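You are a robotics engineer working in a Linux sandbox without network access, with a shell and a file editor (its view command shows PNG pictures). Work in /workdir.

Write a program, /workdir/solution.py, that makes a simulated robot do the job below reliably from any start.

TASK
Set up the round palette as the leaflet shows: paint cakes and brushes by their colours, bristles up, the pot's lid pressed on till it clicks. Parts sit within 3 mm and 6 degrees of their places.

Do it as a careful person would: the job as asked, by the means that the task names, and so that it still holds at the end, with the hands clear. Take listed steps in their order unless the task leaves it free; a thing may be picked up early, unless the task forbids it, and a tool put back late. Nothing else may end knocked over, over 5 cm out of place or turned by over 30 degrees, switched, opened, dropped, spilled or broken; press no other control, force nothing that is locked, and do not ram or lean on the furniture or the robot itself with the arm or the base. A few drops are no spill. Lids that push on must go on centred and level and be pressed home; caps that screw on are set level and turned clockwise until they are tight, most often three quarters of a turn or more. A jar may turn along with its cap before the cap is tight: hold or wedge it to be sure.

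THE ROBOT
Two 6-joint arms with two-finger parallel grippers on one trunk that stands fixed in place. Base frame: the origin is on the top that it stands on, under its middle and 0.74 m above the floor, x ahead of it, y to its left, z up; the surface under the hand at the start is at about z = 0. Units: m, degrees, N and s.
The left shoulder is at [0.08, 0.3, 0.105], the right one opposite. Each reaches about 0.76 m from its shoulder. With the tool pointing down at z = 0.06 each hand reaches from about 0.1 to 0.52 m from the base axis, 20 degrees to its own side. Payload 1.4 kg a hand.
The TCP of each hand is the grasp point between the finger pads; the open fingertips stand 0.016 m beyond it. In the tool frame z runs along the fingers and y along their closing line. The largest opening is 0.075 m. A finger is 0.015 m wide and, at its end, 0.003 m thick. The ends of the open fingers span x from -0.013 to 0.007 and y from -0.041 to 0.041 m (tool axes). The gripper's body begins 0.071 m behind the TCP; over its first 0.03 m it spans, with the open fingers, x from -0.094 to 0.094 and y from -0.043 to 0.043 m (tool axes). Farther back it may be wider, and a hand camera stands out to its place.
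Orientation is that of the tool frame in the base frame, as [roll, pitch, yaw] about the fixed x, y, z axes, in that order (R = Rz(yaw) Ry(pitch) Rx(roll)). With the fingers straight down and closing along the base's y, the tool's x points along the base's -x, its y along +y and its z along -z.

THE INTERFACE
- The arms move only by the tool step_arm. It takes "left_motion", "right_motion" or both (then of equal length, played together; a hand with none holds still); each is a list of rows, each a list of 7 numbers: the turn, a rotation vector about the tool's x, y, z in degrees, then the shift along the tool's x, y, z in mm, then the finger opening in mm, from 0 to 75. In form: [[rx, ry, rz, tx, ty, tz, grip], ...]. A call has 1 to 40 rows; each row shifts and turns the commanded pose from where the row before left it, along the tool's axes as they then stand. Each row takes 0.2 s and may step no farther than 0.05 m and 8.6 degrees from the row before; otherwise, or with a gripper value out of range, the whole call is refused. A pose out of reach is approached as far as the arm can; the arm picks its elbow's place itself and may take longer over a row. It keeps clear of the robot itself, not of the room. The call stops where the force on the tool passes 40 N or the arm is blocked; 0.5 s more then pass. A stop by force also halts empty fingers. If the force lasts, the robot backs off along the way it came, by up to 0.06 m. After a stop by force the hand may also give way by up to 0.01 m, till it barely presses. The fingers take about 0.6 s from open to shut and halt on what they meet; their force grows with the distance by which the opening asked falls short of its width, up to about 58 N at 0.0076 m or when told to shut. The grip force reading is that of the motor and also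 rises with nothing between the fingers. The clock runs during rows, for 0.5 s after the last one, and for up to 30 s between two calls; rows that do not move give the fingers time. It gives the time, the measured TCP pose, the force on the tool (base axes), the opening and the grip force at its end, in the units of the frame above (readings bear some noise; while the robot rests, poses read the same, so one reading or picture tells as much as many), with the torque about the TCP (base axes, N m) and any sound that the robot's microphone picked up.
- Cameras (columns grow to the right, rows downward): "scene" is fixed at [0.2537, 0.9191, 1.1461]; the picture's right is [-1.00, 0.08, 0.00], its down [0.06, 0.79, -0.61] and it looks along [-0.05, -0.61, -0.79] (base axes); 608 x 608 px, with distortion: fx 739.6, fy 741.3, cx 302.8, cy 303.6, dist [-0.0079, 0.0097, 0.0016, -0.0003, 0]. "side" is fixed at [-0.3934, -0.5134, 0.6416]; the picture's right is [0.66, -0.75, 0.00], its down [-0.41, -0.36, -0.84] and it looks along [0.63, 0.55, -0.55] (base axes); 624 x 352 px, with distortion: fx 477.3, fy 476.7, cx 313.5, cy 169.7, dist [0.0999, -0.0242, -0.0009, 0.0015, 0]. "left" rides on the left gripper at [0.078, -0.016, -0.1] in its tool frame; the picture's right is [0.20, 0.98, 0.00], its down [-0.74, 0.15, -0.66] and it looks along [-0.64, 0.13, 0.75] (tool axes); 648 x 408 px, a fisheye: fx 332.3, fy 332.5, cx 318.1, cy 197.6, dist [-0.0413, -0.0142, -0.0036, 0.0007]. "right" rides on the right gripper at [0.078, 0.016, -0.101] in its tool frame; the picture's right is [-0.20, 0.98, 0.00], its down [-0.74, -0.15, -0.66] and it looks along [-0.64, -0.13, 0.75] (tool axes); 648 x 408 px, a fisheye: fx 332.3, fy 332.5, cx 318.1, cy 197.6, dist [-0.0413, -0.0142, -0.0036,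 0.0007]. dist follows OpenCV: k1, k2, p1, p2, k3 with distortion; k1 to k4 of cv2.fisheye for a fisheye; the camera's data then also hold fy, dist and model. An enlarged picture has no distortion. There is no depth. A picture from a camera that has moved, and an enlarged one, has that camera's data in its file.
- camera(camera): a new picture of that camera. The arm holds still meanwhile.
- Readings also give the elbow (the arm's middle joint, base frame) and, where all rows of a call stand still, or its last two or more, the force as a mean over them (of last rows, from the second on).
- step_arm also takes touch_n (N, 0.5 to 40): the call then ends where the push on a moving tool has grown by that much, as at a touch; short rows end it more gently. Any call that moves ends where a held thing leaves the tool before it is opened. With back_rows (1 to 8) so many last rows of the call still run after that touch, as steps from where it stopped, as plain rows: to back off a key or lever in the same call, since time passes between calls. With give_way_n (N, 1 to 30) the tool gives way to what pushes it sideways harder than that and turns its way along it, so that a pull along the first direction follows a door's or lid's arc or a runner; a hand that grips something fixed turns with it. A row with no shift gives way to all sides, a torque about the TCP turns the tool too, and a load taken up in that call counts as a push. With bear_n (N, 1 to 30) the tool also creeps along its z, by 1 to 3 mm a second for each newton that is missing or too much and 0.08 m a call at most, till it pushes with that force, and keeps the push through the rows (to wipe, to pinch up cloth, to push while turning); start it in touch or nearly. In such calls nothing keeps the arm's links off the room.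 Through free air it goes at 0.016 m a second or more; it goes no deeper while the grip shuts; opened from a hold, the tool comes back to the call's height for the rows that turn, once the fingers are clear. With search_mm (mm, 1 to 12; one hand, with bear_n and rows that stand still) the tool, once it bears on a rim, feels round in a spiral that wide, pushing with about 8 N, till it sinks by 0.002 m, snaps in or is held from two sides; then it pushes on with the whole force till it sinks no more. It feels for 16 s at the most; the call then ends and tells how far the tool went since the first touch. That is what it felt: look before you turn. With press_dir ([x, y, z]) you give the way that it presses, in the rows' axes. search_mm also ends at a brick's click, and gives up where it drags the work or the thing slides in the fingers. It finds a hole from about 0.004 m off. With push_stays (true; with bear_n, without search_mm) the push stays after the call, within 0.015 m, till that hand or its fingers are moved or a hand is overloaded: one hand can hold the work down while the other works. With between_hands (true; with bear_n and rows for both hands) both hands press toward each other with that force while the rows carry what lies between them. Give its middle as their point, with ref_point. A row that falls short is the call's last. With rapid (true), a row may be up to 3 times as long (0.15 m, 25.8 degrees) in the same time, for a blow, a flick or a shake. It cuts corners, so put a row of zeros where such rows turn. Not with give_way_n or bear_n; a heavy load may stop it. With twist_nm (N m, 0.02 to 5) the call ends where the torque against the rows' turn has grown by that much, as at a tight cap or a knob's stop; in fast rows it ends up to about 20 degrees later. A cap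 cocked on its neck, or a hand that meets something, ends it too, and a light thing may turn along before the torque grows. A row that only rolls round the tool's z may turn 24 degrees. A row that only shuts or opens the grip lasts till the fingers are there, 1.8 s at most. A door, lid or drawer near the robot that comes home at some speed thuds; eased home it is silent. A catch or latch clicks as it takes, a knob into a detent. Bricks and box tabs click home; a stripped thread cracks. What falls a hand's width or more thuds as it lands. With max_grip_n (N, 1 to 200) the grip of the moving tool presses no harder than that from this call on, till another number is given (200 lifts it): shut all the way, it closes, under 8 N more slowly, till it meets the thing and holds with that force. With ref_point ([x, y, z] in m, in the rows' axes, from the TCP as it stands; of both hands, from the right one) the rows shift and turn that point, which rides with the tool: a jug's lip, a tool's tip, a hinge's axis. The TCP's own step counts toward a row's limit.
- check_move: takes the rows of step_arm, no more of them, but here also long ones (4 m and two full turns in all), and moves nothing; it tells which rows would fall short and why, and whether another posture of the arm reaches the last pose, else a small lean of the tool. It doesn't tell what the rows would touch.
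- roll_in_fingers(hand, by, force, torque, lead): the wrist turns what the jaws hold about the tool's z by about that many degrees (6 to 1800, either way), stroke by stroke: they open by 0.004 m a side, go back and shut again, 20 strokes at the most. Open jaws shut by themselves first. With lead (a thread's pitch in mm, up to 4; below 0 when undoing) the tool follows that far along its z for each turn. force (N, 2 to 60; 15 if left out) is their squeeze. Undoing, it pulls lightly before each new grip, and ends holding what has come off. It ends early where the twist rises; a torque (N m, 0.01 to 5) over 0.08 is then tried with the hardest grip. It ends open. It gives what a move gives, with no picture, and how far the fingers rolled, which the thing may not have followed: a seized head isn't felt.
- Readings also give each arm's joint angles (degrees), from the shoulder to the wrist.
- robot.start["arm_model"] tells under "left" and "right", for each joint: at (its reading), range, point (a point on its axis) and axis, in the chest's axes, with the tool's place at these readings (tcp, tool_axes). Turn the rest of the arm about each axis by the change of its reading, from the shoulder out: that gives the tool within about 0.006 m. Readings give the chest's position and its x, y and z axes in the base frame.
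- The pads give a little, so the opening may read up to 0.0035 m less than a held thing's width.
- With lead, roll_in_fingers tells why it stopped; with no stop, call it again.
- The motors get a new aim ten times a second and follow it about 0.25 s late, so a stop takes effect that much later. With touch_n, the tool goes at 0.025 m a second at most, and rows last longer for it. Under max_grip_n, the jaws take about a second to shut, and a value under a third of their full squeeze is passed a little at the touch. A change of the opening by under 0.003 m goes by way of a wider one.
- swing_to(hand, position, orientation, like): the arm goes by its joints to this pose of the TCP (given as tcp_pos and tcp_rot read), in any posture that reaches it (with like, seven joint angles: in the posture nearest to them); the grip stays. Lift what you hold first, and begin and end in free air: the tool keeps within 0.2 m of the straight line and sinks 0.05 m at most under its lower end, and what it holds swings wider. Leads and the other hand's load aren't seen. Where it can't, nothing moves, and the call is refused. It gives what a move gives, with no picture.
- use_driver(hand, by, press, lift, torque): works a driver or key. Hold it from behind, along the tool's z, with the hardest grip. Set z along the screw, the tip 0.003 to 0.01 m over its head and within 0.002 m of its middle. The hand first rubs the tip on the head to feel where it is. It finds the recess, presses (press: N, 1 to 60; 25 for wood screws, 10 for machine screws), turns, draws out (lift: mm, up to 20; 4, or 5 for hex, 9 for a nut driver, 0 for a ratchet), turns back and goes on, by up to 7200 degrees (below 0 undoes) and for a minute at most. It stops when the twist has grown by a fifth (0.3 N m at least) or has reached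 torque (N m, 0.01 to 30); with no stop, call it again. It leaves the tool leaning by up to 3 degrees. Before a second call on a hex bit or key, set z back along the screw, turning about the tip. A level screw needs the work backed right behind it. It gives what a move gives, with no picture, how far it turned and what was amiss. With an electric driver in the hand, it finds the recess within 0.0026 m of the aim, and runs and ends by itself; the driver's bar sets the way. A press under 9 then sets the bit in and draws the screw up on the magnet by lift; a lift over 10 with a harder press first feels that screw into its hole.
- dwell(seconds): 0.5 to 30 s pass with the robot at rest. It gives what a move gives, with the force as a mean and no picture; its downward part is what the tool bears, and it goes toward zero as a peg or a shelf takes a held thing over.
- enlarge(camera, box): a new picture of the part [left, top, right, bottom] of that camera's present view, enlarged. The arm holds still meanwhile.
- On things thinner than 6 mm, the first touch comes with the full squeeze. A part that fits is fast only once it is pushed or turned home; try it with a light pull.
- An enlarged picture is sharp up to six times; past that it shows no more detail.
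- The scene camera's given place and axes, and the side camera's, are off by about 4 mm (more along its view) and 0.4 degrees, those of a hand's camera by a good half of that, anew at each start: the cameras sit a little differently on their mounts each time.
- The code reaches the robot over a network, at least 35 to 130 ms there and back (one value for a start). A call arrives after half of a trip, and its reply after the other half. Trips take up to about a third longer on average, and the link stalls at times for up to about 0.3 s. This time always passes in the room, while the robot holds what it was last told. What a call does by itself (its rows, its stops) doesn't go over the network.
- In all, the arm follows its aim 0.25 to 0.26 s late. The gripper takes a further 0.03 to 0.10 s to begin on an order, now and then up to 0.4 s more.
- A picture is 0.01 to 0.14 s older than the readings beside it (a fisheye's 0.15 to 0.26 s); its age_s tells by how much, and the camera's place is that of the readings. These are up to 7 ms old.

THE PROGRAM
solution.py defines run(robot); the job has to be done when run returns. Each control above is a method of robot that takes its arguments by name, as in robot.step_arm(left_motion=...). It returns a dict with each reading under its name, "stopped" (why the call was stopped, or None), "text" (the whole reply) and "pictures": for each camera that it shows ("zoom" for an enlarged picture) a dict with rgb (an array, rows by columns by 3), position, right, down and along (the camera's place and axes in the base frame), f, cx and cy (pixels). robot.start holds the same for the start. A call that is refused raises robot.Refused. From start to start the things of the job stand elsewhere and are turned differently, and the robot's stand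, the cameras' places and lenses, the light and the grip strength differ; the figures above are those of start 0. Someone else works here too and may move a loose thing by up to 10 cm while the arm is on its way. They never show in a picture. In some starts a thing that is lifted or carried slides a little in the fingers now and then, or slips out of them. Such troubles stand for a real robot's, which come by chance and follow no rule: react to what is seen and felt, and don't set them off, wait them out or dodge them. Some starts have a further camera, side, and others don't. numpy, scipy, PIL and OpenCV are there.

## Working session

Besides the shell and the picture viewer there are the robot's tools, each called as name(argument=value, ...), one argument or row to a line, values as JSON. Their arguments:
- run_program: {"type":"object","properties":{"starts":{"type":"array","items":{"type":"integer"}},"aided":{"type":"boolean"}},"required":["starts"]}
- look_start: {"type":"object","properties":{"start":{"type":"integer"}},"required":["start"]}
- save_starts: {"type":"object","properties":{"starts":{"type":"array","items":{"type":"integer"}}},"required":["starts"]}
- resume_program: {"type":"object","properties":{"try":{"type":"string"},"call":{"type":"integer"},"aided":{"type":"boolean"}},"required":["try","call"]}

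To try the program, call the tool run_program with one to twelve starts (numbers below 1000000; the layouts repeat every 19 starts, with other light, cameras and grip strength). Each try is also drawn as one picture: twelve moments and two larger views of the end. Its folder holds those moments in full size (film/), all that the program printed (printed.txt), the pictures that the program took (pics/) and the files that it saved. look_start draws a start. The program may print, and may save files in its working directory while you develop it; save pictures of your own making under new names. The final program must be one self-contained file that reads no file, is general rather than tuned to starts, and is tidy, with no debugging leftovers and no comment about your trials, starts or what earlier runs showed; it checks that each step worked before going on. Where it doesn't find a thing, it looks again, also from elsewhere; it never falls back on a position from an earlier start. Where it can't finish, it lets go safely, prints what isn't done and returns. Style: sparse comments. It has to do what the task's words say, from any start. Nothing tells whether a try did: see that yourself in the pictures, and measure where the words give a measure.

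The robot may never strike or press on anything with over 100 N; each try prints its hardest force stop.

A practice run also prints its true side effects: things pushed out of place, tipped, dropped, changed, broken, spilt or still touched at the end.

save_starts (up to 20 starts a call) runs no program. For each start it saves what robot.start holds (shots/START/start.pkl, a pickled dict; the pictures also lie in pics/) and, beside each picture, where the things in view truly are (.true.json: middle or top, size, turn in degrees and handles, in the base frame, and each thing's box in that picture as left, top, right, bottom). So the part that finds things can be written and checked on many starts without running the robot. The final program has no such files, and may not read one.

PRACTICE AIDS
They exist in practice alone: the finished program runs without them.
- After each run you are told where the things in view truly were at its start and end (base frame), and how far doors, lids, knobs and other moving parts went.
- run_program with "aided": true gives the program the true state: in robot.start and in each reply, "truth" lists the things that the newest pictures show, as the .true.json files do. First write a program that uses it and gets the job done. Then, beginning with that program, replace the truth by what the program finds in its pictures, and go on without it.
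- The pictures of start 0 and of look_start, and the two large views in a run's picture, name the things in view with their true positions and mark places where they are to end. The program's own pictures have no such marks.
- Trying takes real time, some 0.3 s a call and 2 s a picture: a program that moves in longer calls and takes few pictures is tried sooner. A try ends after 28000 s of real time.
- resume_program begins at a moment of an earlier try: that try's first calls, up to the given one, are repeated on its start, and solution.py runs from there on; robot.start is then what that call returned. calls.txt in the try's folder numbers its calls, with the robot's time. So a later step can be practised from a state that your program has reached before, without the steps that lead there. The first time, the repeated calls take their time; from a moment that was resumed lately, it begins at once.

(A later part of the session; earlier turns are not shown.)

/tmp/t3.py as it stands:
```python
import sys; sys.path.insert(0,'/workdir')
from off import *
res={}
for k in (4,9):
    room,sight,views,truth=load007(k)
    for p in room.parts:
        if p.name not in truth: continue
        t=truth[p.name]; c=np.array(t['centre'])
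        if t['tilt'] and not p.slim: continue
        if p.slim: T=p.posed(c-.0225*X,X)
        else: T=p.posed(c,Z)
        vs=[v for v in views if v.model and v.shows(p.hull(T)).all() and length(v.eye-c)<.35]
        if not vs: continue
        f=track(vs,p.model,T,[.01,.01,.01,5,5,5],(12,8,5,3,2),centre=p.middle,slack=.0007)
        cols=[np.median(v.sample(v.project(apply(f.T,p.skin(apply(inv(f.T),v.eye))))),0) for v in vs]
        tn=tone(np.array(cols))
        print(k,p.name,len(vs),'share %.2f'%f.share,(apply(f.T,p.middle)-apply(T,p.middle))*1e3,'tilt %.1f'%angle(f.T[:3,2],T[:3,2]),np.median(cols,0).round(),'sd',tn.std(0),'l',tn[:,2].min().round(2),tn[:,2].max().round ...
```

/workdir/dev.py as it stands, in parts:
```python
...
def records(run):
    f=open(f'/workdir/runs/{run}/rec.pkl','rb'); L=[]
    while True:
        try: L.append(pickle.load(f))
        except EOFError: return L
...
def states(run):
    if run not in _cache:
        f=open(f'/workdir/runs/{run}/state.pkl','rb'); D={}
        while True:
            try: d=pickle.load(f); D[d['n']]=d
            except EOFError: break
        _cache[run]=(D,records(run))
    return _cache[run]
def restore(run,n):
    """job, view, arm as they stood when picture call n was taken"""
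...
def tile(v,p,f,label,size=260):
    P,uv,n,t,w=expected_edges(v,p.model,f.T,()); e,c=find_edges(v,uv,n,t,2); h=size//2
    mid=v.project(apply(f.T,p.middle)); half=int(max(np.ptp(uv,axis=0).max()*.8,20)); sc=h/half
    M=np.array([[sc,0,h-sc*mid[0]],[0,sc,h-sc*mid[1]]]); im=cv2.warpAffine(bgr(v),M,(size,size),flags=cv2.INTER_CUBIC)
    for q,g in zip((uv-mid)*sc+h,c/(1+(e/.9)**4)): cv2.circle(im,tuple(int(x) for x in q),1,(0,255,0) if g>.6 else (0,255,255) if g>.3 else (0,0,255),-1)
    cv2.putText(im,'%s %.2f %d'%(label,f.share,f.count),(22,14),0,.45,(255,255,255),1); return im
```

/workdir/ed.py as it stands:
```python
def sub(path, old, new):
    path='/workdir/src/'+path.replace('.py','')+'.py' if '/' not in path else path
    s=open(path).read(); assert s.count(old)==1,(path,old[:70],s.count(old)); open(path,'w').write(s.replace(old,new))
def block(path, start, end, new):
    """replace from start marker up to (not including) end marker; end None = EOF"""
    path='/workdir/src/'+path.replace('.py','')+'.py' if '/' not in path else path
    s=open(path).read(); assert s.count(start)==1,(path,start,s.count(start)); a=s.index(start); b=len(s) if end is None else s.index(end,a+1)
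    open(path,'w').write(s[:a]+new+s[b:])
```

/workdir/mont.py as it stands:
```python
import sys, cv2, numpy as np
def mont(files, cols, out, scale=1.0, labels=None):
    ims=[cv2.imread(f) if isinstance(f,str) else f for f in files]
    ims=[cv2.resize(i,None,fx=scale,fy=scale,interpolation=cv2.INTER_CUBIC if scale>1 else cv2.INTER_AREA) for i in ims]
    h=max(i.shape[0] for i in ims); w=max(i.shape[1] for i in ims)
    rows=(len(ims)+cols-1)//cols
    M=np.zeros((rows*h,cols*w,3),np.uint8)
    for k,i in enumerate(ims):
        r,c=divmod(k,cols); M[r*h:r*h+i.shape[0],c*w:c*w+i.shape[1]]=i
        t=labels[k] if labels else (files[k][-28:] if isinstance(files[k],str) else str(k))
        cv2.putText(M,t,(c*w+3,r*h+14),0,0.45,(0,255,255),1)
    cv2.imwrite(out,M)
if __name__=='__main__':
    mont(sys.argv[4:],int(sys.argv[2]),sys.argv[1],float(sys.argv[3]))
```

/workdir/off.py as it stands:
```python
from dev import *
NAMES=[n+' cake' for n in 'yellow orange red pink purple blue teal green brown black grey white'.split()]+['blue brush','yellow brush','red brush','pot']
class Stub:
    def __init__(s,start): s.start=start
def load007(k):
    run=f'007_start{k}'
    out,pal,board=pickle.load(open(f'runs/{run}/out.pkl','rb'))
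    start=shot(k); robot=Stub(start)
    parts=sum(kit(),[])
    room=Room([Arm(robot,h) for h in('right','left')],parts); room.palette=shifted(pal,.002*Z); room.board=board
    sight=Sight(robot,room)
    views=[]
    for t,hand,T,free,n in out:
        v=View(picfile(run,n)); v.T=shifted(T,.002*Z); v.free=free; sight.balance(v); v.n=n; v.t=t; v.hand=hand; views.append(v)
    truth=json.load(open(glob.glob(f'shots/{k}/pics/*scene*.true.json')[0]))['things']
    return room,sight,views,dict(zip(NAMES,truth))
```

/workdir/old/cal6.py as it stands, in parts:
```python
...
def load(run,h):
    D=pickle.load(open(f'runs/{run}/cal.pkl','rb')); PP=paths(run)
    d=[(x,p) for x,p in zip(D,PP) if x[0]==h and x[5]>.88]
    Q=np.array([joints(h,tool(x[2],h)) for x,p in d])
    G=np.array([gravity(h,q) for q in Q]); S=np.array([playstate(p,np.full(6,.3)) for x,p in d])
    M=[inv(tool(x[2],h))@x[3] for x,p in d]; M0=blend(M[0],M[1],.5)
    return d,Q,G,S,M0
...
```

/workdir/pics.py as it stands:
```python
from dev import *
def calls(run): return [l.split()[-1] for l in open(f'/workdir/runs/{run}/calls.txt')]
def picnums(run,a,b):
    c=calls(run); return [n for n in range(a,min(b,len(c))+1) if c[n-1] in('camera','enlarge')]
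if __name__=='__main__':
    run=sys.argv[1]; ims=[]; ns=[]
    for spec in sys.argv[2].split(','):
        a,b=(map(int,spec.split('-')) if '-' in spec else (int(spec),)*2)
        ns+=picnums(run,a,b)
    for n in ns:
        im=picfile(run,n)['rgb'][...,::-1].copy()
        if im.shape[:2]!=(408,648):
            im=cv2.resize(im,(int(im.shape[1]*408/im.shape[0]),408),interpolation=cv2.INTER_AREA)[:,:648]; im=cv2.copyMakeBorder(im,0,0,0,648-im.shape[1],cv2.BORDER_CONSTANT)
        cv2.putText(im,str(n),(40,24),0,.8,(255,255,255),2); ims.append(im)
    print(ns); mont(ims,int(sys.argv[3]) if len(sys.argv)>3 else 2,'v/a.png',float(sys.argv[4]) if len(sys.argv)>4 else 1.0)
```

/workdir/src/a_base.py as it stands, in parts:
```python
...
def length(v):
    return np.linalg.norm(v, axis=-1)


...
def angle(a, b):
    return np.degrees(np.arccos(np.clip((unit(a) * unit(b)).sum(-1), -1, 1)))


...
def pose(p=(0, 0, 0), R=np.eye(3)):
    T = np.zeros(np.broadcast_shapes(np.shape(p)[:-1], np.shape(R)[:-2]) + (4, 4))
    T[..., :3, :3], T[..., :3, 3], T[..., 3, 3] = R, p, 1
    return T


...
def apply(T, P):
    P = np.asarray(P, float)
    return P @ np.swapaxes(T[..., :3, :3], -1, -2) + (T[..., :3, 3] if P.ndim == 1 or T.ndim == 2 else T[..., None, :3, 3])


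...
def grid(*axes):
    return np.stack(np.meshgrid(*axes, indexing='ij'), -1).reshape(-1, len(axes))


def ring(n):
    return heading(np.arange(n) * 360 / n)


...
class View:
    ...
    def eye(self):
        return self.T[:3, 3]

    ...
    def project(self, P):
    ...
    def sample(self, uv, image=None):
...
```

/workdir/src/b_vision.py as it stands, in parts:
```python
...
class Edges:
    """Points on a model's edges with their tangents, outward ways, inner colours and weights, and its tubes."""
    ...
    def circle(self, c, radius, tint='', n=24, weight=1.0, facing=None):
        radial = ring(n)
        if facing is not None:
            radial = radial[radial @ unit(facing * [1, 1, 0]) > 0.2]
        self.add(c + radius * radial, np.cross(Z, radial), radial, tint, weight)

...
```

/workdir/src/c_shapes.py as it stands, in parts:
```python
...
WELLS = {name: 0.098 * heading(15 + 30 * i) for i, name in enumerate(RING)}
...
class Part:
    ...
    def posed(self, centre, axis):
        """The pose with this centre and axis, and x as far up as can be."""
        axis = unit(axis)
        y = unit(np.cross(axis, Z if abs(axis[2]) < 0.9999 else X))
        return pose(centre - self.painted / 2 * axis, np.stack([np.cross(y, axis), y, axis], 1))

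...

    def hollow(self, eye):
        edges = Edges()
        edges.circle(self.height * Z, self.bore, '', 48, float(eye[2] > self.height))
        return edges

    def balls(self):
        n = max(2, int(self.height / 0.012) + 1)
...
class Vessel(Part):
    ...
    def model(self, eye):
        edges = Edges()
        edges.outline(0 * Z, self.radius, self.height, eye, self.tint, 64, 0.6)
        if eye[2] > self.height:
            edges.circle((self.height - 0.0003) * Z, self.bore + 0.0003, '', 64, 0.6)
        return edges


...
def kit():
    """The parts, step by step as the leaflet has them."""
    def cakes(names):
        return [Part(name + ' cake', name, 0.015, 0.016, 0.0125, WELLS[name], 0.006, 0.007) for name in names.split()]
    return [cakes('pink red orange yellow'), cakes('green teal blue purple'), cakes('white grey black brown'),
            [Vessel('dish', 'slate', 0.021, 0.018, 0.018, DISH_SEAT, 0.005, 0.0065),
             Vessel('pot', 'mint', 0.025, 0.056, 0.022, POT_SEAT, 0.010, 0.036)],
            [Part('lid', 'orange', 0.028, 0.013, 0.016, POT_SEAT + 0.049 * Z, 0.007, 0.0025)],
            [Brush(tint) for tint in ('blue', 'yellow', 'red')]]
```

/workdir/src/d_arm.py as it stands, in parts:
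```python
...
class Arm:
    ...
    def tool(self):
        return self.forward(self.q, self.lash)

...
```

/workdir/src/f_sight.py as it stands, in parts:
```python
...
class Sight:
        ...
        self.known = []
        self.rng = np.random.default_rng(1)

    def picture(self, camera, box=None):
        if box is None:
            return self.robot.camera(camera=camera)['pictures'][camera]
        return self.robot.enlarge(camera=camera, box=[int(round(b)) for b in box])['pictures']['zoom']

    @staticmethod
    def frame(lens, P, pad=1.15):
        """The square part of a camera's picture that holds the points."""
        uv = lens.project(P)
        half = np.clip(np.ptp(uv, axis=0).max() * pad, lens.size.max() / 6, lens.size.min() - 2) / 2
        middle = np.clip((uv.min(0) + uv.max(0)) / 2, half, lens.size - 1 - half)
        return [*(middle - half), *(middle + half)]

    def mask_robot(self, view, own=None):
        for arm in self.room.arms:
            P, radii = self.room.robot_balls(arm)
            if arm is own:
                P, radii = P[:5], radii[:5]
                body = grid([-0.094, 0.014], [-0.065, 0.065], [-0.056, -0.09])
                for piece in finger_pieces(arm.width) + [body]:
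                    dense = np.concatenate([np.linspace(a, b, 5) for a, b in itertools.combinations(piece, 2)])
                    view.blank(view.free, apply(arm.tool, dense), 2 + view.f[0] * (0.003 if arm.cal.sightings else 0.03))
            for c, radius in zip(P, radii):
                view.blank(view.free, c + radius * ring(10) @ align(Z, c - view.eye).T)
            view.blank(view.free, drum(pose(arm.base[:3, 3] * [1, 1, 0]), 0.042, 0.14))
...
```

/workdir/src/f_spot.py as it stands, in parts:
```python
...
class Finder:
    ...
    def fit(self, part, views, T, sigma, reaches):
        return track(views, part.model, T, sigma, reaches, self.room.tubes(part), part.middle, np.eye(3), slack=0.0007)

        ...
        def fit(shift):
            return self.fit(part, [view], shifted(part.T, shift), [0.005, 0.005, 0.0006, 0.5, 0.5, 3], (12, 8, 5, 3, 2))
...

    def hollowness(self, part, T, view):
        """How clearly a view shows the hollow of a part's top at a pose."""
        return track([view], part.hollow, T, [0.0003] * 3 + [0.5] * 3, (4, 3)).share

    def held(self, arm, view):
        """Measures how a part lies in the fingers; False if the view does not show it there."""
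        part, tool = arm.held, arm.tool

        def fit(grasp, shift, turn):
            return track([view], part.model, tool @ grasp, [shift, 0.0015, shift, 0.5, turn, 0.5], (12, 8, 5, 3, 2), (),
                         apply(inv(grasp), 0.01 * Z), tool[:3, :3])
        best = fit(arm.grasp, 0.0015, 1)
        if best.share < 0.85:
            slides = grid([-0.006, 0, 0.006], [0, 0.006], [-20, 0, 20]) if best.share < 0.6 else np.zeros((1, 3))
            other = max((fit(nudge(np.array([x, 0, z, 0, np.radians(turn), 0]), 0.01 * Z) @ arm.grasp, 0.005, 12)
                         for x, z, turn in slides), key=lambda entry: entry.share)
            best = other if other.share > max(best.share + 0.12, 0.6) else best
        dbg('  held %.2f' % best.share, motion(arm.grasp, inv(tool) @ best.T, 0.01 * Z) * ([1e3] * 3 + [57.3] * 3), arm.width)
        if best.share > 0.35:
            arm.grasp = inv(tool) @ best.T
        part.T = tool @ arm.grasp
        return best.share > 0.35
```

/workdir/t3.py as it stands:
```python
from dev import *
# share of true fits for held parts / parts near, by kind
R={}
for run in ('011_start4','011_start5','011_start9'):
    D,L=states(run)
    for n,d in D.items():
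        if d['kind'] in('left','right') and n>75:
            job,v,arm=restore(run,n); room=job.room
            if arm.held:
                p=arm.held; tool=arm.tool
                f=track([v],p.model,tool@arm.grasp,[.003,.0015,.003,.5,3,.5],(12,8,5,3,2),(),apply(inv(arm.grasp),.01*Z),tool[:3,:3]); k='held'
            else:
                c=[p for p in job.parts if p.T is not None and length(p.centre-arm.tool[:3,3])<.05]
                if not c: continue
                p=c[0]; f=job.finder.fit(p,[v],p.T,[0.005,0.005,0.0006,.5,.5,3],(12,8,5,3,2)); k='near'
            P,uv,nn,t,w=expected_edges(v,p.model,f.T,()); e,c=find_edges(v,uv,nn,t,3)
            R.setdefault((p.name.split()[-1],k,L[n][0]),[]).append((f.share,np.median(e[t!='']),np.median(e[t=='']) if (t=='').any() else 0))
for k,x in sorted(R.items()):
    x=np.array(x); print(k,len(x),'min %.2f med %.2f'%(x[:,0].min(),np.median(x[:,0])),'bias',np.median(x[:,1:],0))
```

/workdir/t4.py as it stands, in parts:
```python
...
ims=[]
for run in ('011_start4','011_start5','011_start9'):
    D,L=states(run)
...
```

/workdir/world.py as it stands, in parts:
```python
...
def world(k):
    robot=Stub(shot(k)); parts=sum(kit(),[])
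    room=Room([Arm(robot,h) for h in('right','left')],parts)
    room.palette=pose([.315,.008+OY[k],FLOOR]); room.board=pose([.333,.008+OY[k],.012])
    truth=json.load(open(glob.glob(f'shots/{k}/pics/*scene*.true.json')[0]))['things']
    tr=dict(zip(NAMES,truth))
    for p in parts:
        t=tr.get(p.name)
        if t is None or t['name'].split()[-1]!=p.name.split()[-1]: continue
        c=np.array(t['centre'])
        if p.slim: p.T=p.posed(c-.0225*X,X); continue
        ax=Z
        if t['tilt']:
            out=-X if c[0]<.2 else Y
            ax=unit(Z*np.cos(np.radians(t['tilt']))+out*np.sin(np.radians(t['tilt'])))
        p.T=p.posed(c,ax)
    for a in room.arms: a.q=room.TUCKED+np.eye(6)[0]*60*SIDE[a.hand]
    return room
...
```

View /workdir/v/a.png

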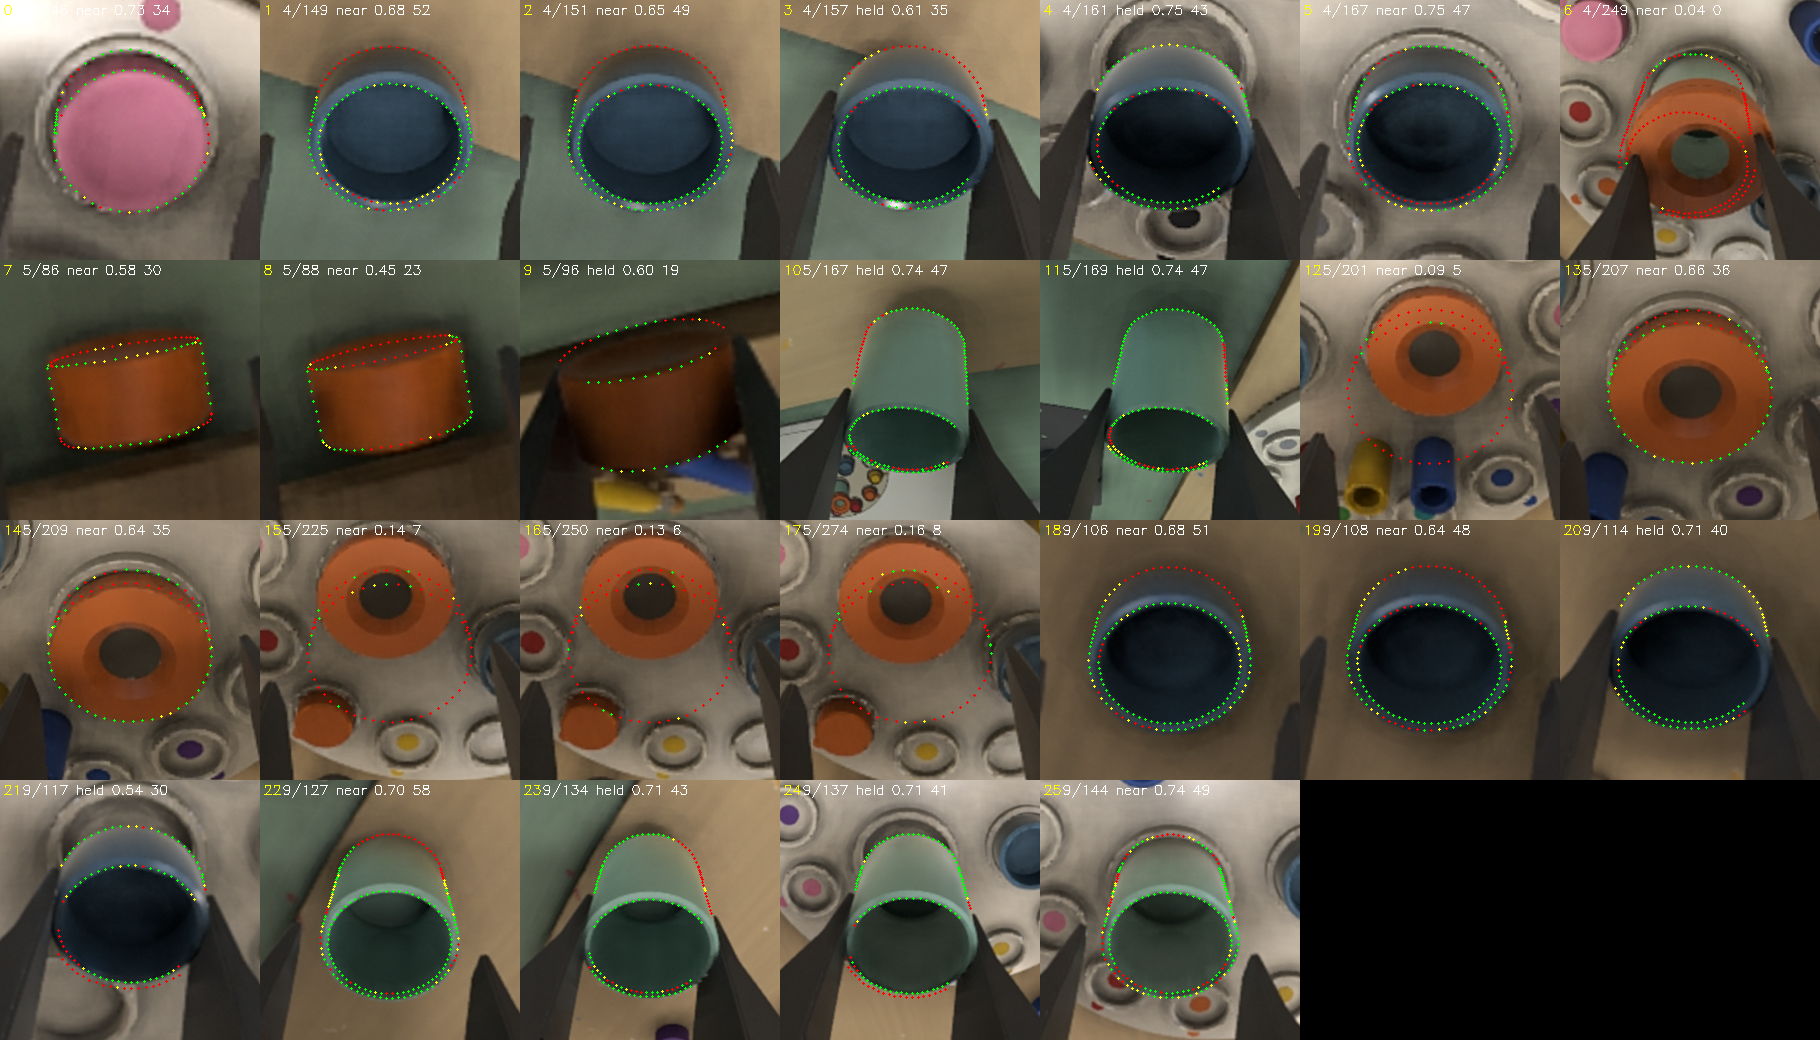

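```bash
cd /workdir && grep -n "=====\|SETBACK\|found\|examine\|orient" runs/011_start5/dev.log | cut -c1-200 | sed -n 19,60p; grep -n "orient" runs/011_start4/dev.log; python3 - <<'E'
from dev import *
L=records('011_start4'); print(repr(L[239][2]['heard']))
import collections
c=collections.Counter()
for k in range(19):
    for f in glob.glob(f'shots/{k}/pics/*scene*.true.json'):
        J=json.load(open(f)); J=J if isinstance(J,list) else J.get('things',J)
        for t in J: c[(t['name'].split()[-1],int(t.get('tilt',-1))//10*10)]+=1
print(sorted(c.items()))
E
```

```text
23:  examine orange cake 0.72 colour 0.7 [ 0.1564 -0.4406  0.0159] 95.9
24:  orient orange cake [np.float64(0.24509099426581127), np.float64(0.3405675220625671)] call 84
25:===== orange cake call 84 cost 102 ('right', False, 0.044, array([-35.,   5., 130.,  62.,  12., -31.]), array([-94.,  -9., 140.,  44., -39., -83.]))
36:found orange cake (array([ 0.1165, -0.5288,  0.0081]), 'tilt 0') ['0.79', '0.79', '0.79'] 1
37:===== orange cake call 103 cost 2 ('right', True, 0.044, array([-81.,   2., 126.,  53.,   3.,  39.]), array([ 42.,  19.,  99.,  62.,   1., -88.]))
60:  examine dish 0.71 colour 0.5 [0.1535 0.1609 0.0158] 20.3
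61:===== dish call 132 cost 38 ('left', True, 0.056, array([-43.,  -9., 135.,  58.,   1., -35.]), array([-77.,  53.,  51.,  71., -25., 107.]))
78:===== pot call 151 cost inf None
79:SETBACK pot there is no way to grasp it call 151
80:  examine pot 0.68 colour 0.5 [0.4502 0.0173 0.04  ] 0.0
81:===== pot call 155 cost 66 ('left', False, 0.064, array([-36.,  42.,  60.,  61.,  -3.,  -3.]), array([-79.,  24.,  90.,  49.,   3.,  12.]))
93:found pot (array([ 0.1299, -0.112 ,  0.0281]), 'tilt 0') ['0.76', '0.53'] 1
94:===== pot call 175 cost inf ('right', True, 0.064, array([ 83., -17., 135.,  58.,  31.,  82.]), array([ 18.,  -5., 122.,  37., -15., -29.]))
95:SETBACK pot there is no way to grasp it call 175
96:  examine pot 0.68 colour 0.2 [ 0.1303 -0.1106  0.0282] 0.0
97:===== pot call 179 cost inf ('right', True, 0.064, array([ 83., -16., 135.,  58.,  31.,  82.]), array([ 14.,   6., 110.,  57., -28., -74.]))
98:SETBACK pot there is no way to grasp it call 179
99:===== lid call 179 cost 8 ('right', True, 0.07, array([-10.,  31.,  87.,  63.,   2., -90.]), array([ 15.,  10., 102.,  70.,   1.,  95.]))
117:  examine lid 0.20 colour 3.1 [ 0.3515 -0.1818  0.0761] 15.7
118:found lid (array([ 0.3527, -0.1827,  0.0412]), 'tilt 2') ['0.55', '-inf'] 2
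119:===== lid call 205 cost 22 ('right', True, 0.07, array([ 17.,  17., 101.,  63.,   3.,  60.]), array([  30.,    9.,  103.,   70.,    1., -100.]))
137:  examine lid 0.20 colour 3.7 [ 0.3543 -0.1826  0.074 ] 10.1
138:found lid (array([ 0.3506, -0.1813,  0.0404]), 'tilt 0') ['0.69'] 2
139:===== lid call 229 cost 20 ('right', True, 0.07, array([ 16.,  13., 107.,  62.,   1.,  85.]), array([  30.,    9.,  103.,   70.,    1., -100.]))
157:  examine lid 0.17 colour 4.1 [ 0.3481 -0.1822  0.0765] 22.1
158:found lid (array([ 0.3513, -0.1818,  0.0411]), 'tilt 1') ['0.66'] 2
159:===== lid call 254 cost 21 ('right', True, 0.07, array([ 26.,  22.,  95.,  66.,   2., -21.]), array([  30.,    9.,  103.,   70.,    1., -100.]))
177:===== blue brush call 274 cost 48 ('right', True, 0.026000000000000002, array([-35.,  34.,  88.,  73.,  22., -31.]), array([-11., -27., 158.,  -7., -45., -25.]))
199:===== yellow brush call 301 cost 51 ('right', True, 0.026000000000000002, array([-40.,  40.,  78.,  75.,  24., -36.]), array([-18., -28., 155.,  12., -58., -44.]))
221:===== red brush call 328 cost 40 ('right', True, 0.026000000000000002, array([-33.,  30.,  93.,  74.,  12., -32.]), array([ 53., -40., 162.,  17.,  66.,  46.]))
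24:  orient pink cake [0.4, np.float64(0.09792591014702377)] call 80
37:  orient pink cake [np.float64(1.2535633774562428e-06), np.float64(0.26464824821922556)] call 107
'snap'
[(('brush', 90), 57), (('cake', 0), 204), (('cake', 30), 15), (('cake', 40), 3), (('cake', 90), 5), (('dish', 0), 1), (('pot', 0), 19)]
```

```bash
cd /workdir && python3 pics.py 011_start4 76-80,103-107 3 1 && cp v/a.png v/b.png && python3 pics.py 011_start5 78-84 3 1 && python3 - <<'E'
import cv2,numpy as np
a=cv2.imread('/workdir/v/b.png');b=cv2.imread('/workdir/v/a.png'); cv2.imwrite('/workdir/v/a.png',cv2.resize(np.vstack([a,b]),None,fx=.8,fy=.8,interpolation=cv2.INTER_AREA))
E
```

```text
[76, 78, 80, 103, 105, 107]
[78, 80, 82, 84]
```

View /workdir/v/a.png

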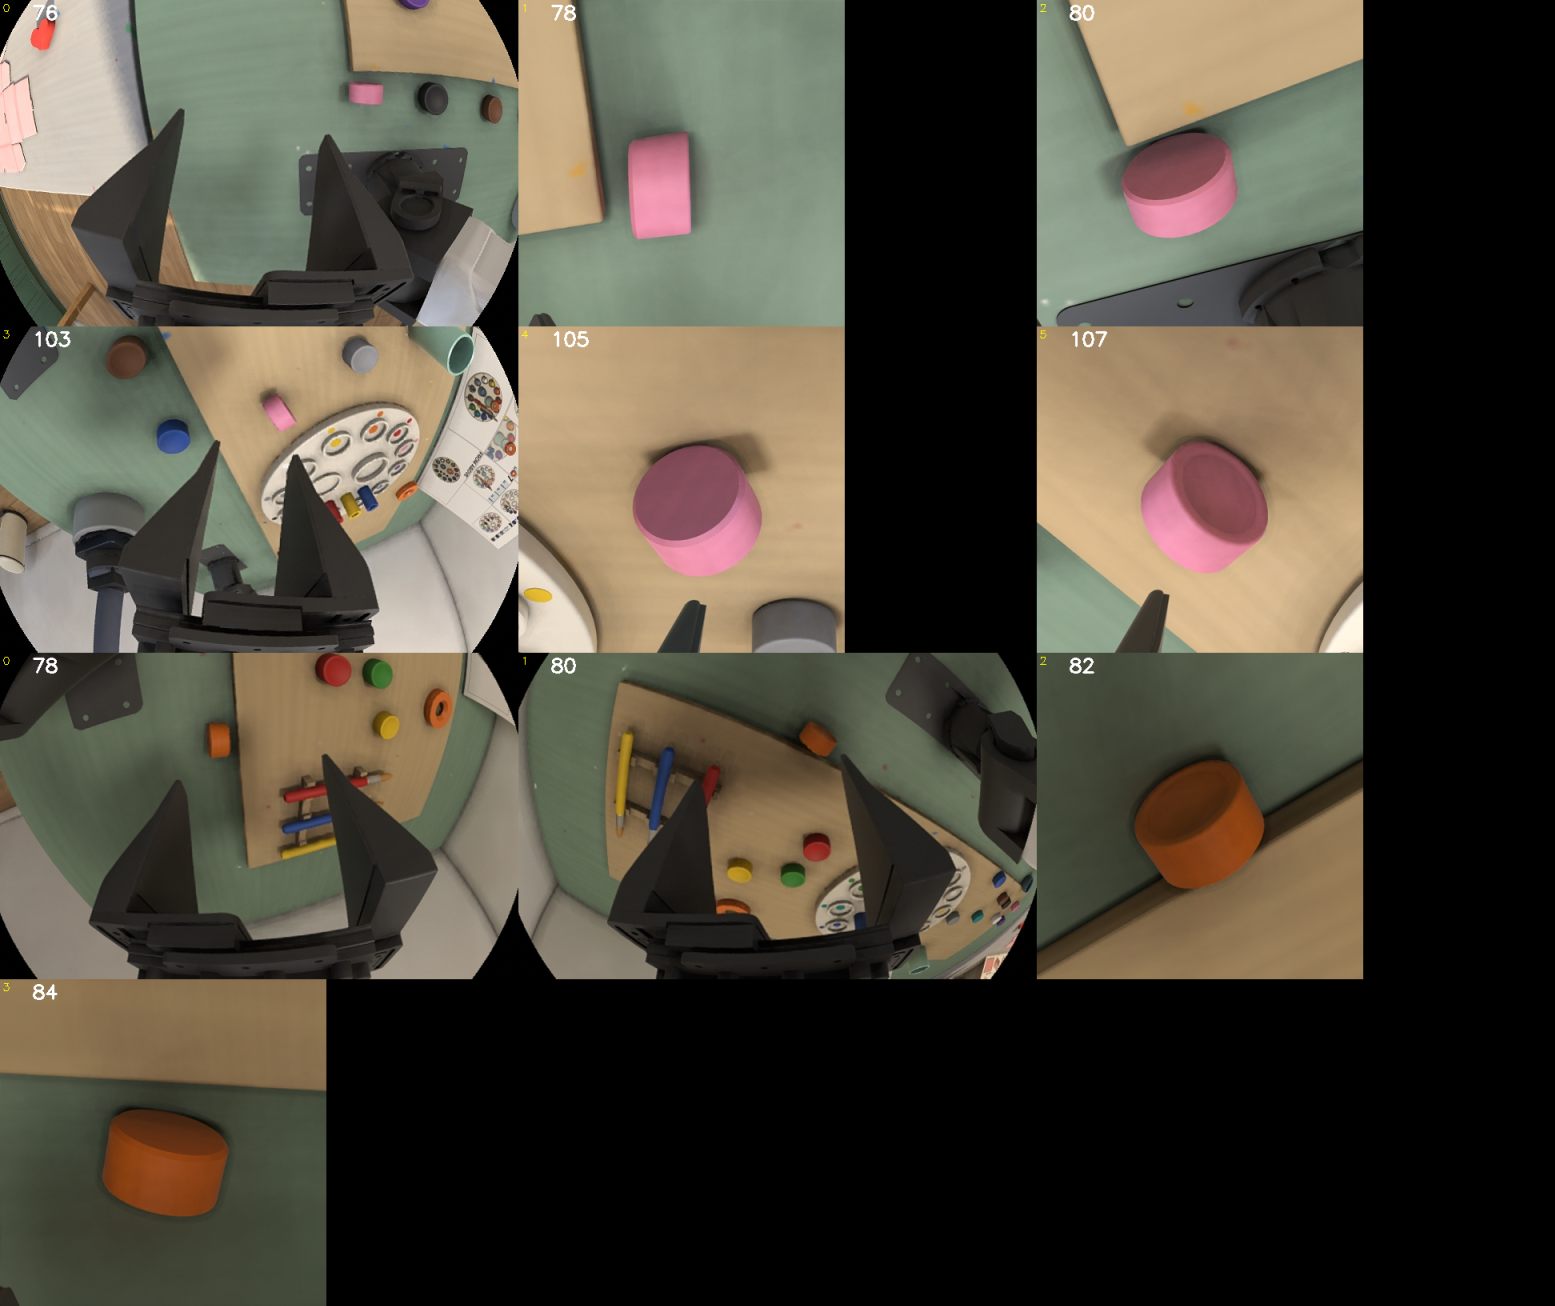

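```bash
cd /workdir && cat > t5.py <<'E'
from dev import *
L=records('011_start5'); print([ (t['name'],t['tilt'],t['centre']) for r in L[-6:] if r[2].get('truth') for t in r[2]['truth'] if 'orange' in t['name']][:1])
ims=[]
for run,name,ns in(('011_start4','pink cake',(78,80,105,107)),('011_start5','orange cake',(82,84))):
    for n in ns:
        job,v,arm=restore(run,n); p=job.by[name]
        T=p.T
        if (v.eye-p.centre)@T[:3,2]<0: T=p.posed(p.centre,-T[:3,2])
        f=job.finder.fit(p,[v],T,[0.002]*3+[8]*3,(24,16,10,6,3,2)); T=f.T
        g=grid(*[np.linspace(-.017,.017,260)]*2,[p.height-.0005]); im=v.sample(v.project(apply(T,g)),v.rgb.astype(np.float32)).reshape(260,260,3)
        l=np.log(im.sum(2)+30); c=np.median(l[80:180,80:180]); o=cv2.cvtColor(np.clip(128+(l-c)*600,0,255).astype(np.uint8),cv2.COLOR_GRAY2BGR)
        for r in (.009,.012): 
            for a in range(0,360,20): cv2.circle(o,(int(130+r/.017*130*np.cos(np.radians(a))),int(130+r/.017*130*np.sin(np.radians(a)))),1,(0,0,255),-1)
        cv2.putText(o,'%.0f'%angle(v.eye-p.centre,T[:3,2]),(200,20),0,.6,(0,255,0),2)
        ims.append(np.vstack([tile(v,p,f,str(n)),o]))
mont(ims,6,'v/a.png',1)
E
python3 t5.py
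```

```text
[]
```

View /workdir/v/a.png

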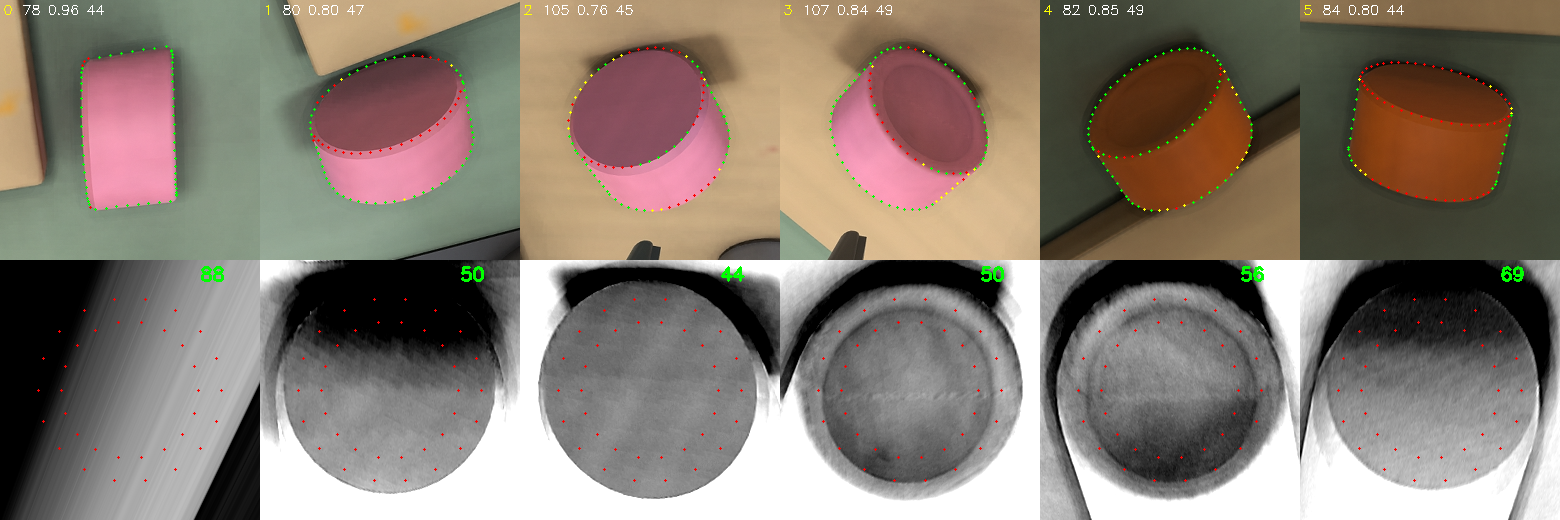

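```bash
cd /workdir && python3 - <<'E'
from ed import *
block('f_spot','    def hollowness','    def held','''    @staticmethod
    def hollowness(part, T, view):
        """How clearly a view shows the ring round the hollow of a part's top at a pose."""
        def step(centre, radius):
            P = centre + np.multiply.outer(radius + np.array([-0.0005, 0.0005]), ring(144))
            logs = np.log(view.sample(view.project(apply(T, P))).sum(-1) + 30)
            return np.median(np.abs((logs[1] - logs[0]).reshape(-1, 6).mean(1)))
        shifts = np.linspace(-0.001, 0.001, 5)
        return max(step(centre, part.bore + more) - step(centre, part.bore + more - 0.002)
                   for centre in grid(shifts, shifts, [part.height - 0.0005]) for more in (-0.0004, 0, 0.0004))

''')
sub('c_shapes','''    def hollow(self, eye):
        edges = Edges()
        edges.circle(self.height * Z, self.bore, '', 48, float(eye[2] > self.height))
        return edges

''','')
sub('c_shapes','0.016, 0.0125, WELLS','0.016, 0.0112, WELLS')
sub('c_shapes','''            edges.circle((self.height - 0.0003) * Z, self.bore + 0.0003, '', 64, 0.6)
''','''            edges.circle((self.height - 0.0002) * Z, self.bore + 0.0001, '', 64, 0.8)
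            edges.circle((self.height - 0.0005) * Z, self.radius - 0.0002, '', 64, 0.3, eye)
''')
sub('c_shapes','eye, self.tint, 64, 0.6)','eye, self.tint, 64, 0.5)')
sub('c_shapes','POT_SEAT + 0.049 * Z','POT_SEAT + 0.0493 * Z')
E
cat > t5.py <<'E'
from dev import *
for run,name,ns in(('011_start4','pink cake',(80,105,107)),('011_start5','orange cake',(82,84))):
    for n in ns:
        job,v,arm=restore(run,n); p=job.by[name]
        T=p.T
        if (v.eye-p.centre)@T[:3,2]<0: T=p.posed(p.centre,-T[:3,2])
        f=job.finder.fit(p,[v],T,[0.002]*3+[8]*3,(24,16,10,6,3,2)); T=f.T
        print(n,job.finder.hollowness(p,T,v))
for run in ('011_start4','011_start5','011_start9'):
    D,L=states(run); out=[]
    for n,d in D.items():
        if d['kind'] in('left','right') and n>75:
            job,v,arm=restore(run,n)
            c=[p for p in job.parts if p.T is not None and not p.slim and length(p.centre-arm.tool[:3,3])<.05 and not arm.held and p.T[2,2]>.9]
            if not c: continue
            p=c[0]; f=job.finder.fit(p,[v],p.T,[0.005,0.005,0.0006,.5,.5,3],(12,8,5,3,2))
            if f.share>.5: out.append('%d %s %.3f'%(n,p.name[:4],job.finder.hollowness(p,f.T,v)))
    print(run,out)
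E
python3 t5.py; python3 t3.py | grep -v brush
```

```text
80 0.0023972597
105 0.0027507544
107 0.06731601
82 0.053461835
84 0.005706351
011_start4 ['128 pink 0.018', '130 pink 0.016', '146 pink 0.022', '149 dish 0.368', '151 dish 0.386', '167 dish 0.341', '171 pot 0.194', '191 lid 0.015', '193 lid 0.016', '211 lid 0.141', '213 lid 0.102', '228 lid 0.162', '229 lid 0.157', '232 lid 0.179', '251 lid 0.199']
011_start5 ['105 oran 0.004', '107 oran 0.003', '127 oran 0.010', '134 dish 0.335', '136 dish 0.365', '151 dish 0.311', '159 pot 0.203', '182 lid 0.116', '184 lid 0.123', '207 lid 0.126', '209 lid 0.077', '231 lid 0.093', '233 lid 0.072', '256 lid 0.086', '258 lid 0.060']
011_start9 ['106 dish 0.334', '108 dish 0.303', '123 dish 0.280', '127 pot 0.372', '144 pot 0.184', '146 lid -0.003', '148 lid 0.016', '164 lid 0.051', '165 lid -0.005', '169 lid 0.000', '185 pot 0.016', '187 lid 0.048']
('cake', 'held', 'camera') 14 min 0.60 med 0.92 bias [0.008 0.058]
('cake', 'near', 'camera') 12 min 0.45 med 0.86 bias [-0.219  0.122]
('dish', 'held', 'camera') 9 min 0.53 med 0.76 bias [ 0.078 -0.009]
('dish', 'near', 'camera') 9 min 0.72 med 0.77 bias [0.037 0.058]
('lid', 'held', 'camera') 20 min 0.86 med 0.89 bias [0.001 0.019]
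('lid', 'near', 'camera') 26 min 0.09 med 0.89 bias [-0.078 -0.459]
('pot', 'held', 'camera') 8 min 0.64 med 0.70 bias [-0.299  0.131]
('pot', 'near', 'camera') 6 min 0.13 med 0.79 bias [ 0.079 -0.076]
```

```bash
cd /workdir && python3 - <<'E'
from dev import *
L=records('011_start5')
for n in (78,96,105,127):
    print(n,[(t['name'],t['tilt'],t['yaw'],t['centre'],t['size']) for t in L[n][2]['truth'] if abs(t['size'][0]-.03)<.001 and (t['tilt']>60 or length(np.array(t['centre'])-[.1165,-.5288,.008])<.01 or abs(t['centre'][2]-.032)<.002)])
ims=[]
for run,n in(('011_start4',191),('011_start4',211),('011_start9',146),('011_start9',148),('011_start9',165),('011_start5',182)):
    job,v,arm=restore(run,n); p=job.by['lid']
    f=job.finder.fit(p,[v],p.T,[0.005,0.005,0.0006,.5,.5,3],(12,8,5,3,2)); T=f.T
    g=grid(*[np.linspace(-.03,.03,260)]*2,[p.height-.0005]); im=v.sample(v.project(apply(T,g)),v.rgb.astype(np.float32)).reshape(260,260,3)
    l=np.log(im.sum(2)+30); c=np.median(l[40:220,40:220]); o=cv2.cvtColor(np.clip(128+(l-c)*400,0,255).astype(np.uint8),cv2.COLOR_GRAY2BGR)
    for r in (.016,): 
        for a in range(0,360,20): cv2.circle(o,(int(130+r/.03*130*np.cos(np.radians(a))),int(130+r/.03*130*np.sin(np.radians(a)))),1,(0,0,255),-1)
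    ims.append(o)
mont(ims,6,'v/a.png',1)
E
```

```text
78 [('paint cake', 90, -96.0, [0.153, -0.436, 0.015], [0.03, 0.03, 0.016])]
96 [('paint cake', 150, -113.0, [0.118, -0.526, 0.034], [0.03, 0.03, 0.016])]
105 [('paint cake', 180, -122.0, [0.113, -0.523, 0.008], [0.03, 0.03, 0.016])]
127 [('paint cake', 180, 128.0, [0.342, -0.097, 0.032], [0.03, 0.03, 0.016])]
```

View /workdir/v/a.png

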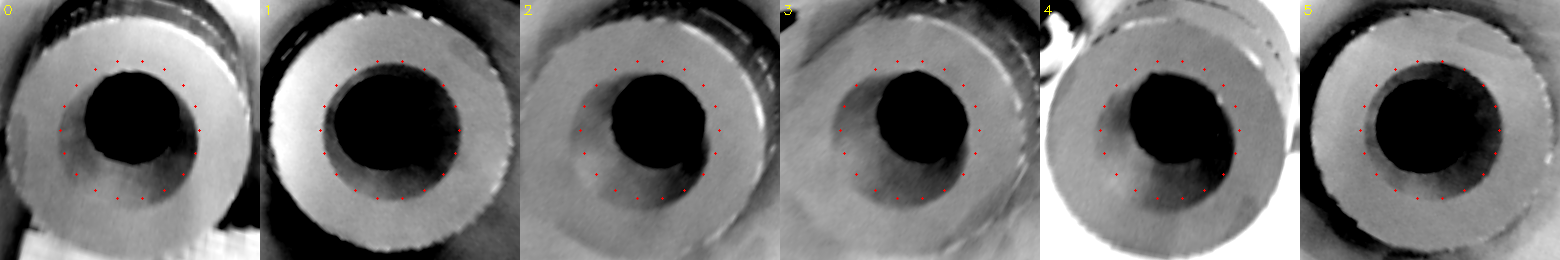

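```bash
cd /workdir && python3 - <<'E'
from dev import *
seen={}
for run in sorted(os.listdir('runs')):
    if not os.path.exists(f'runs/{run}/rec.pkl'): continue
    for n,(nm,k,r) in enumerate(records(run)):
        if isinstance(r,dict):
            for t in r.get('truth') or []:
                if 'lid' in t['name'] or 'dish' in t['name']: seen.setdefault((t['name'],tuple(t['size']),t['centre'][2],tuple(t['foot_top_z'])),(run,n))
for k,v in seen.items(): print(k,v)
ims=[]
for run,n in(('011_start4',191),('011_start4',211),('011_start9',146),('011_start9',148),('011_start9',165),('011_start9',167),('011_start9',189)):
    job,v,arm=restore(run,n); p=job.by['lid']
    f=job.finder.fit(p,[v],p.T,[0.005,0.005,0.0006,.5,.5,3],(12,8,5,3,2)); ims.append(tile(v,p,f,str(n),440))
mont(ims,4,'v/a.png',1)
E
```

```text
('mixing dish', (0.042, 0.042, 0.018), 0.021, (0.012, 0.03)) ('011_start0', 3)
('funnel lid', (0.056, 0.056, 0.013), 0.019, (0.012, 0.025)) ('011_start0', 3)
```

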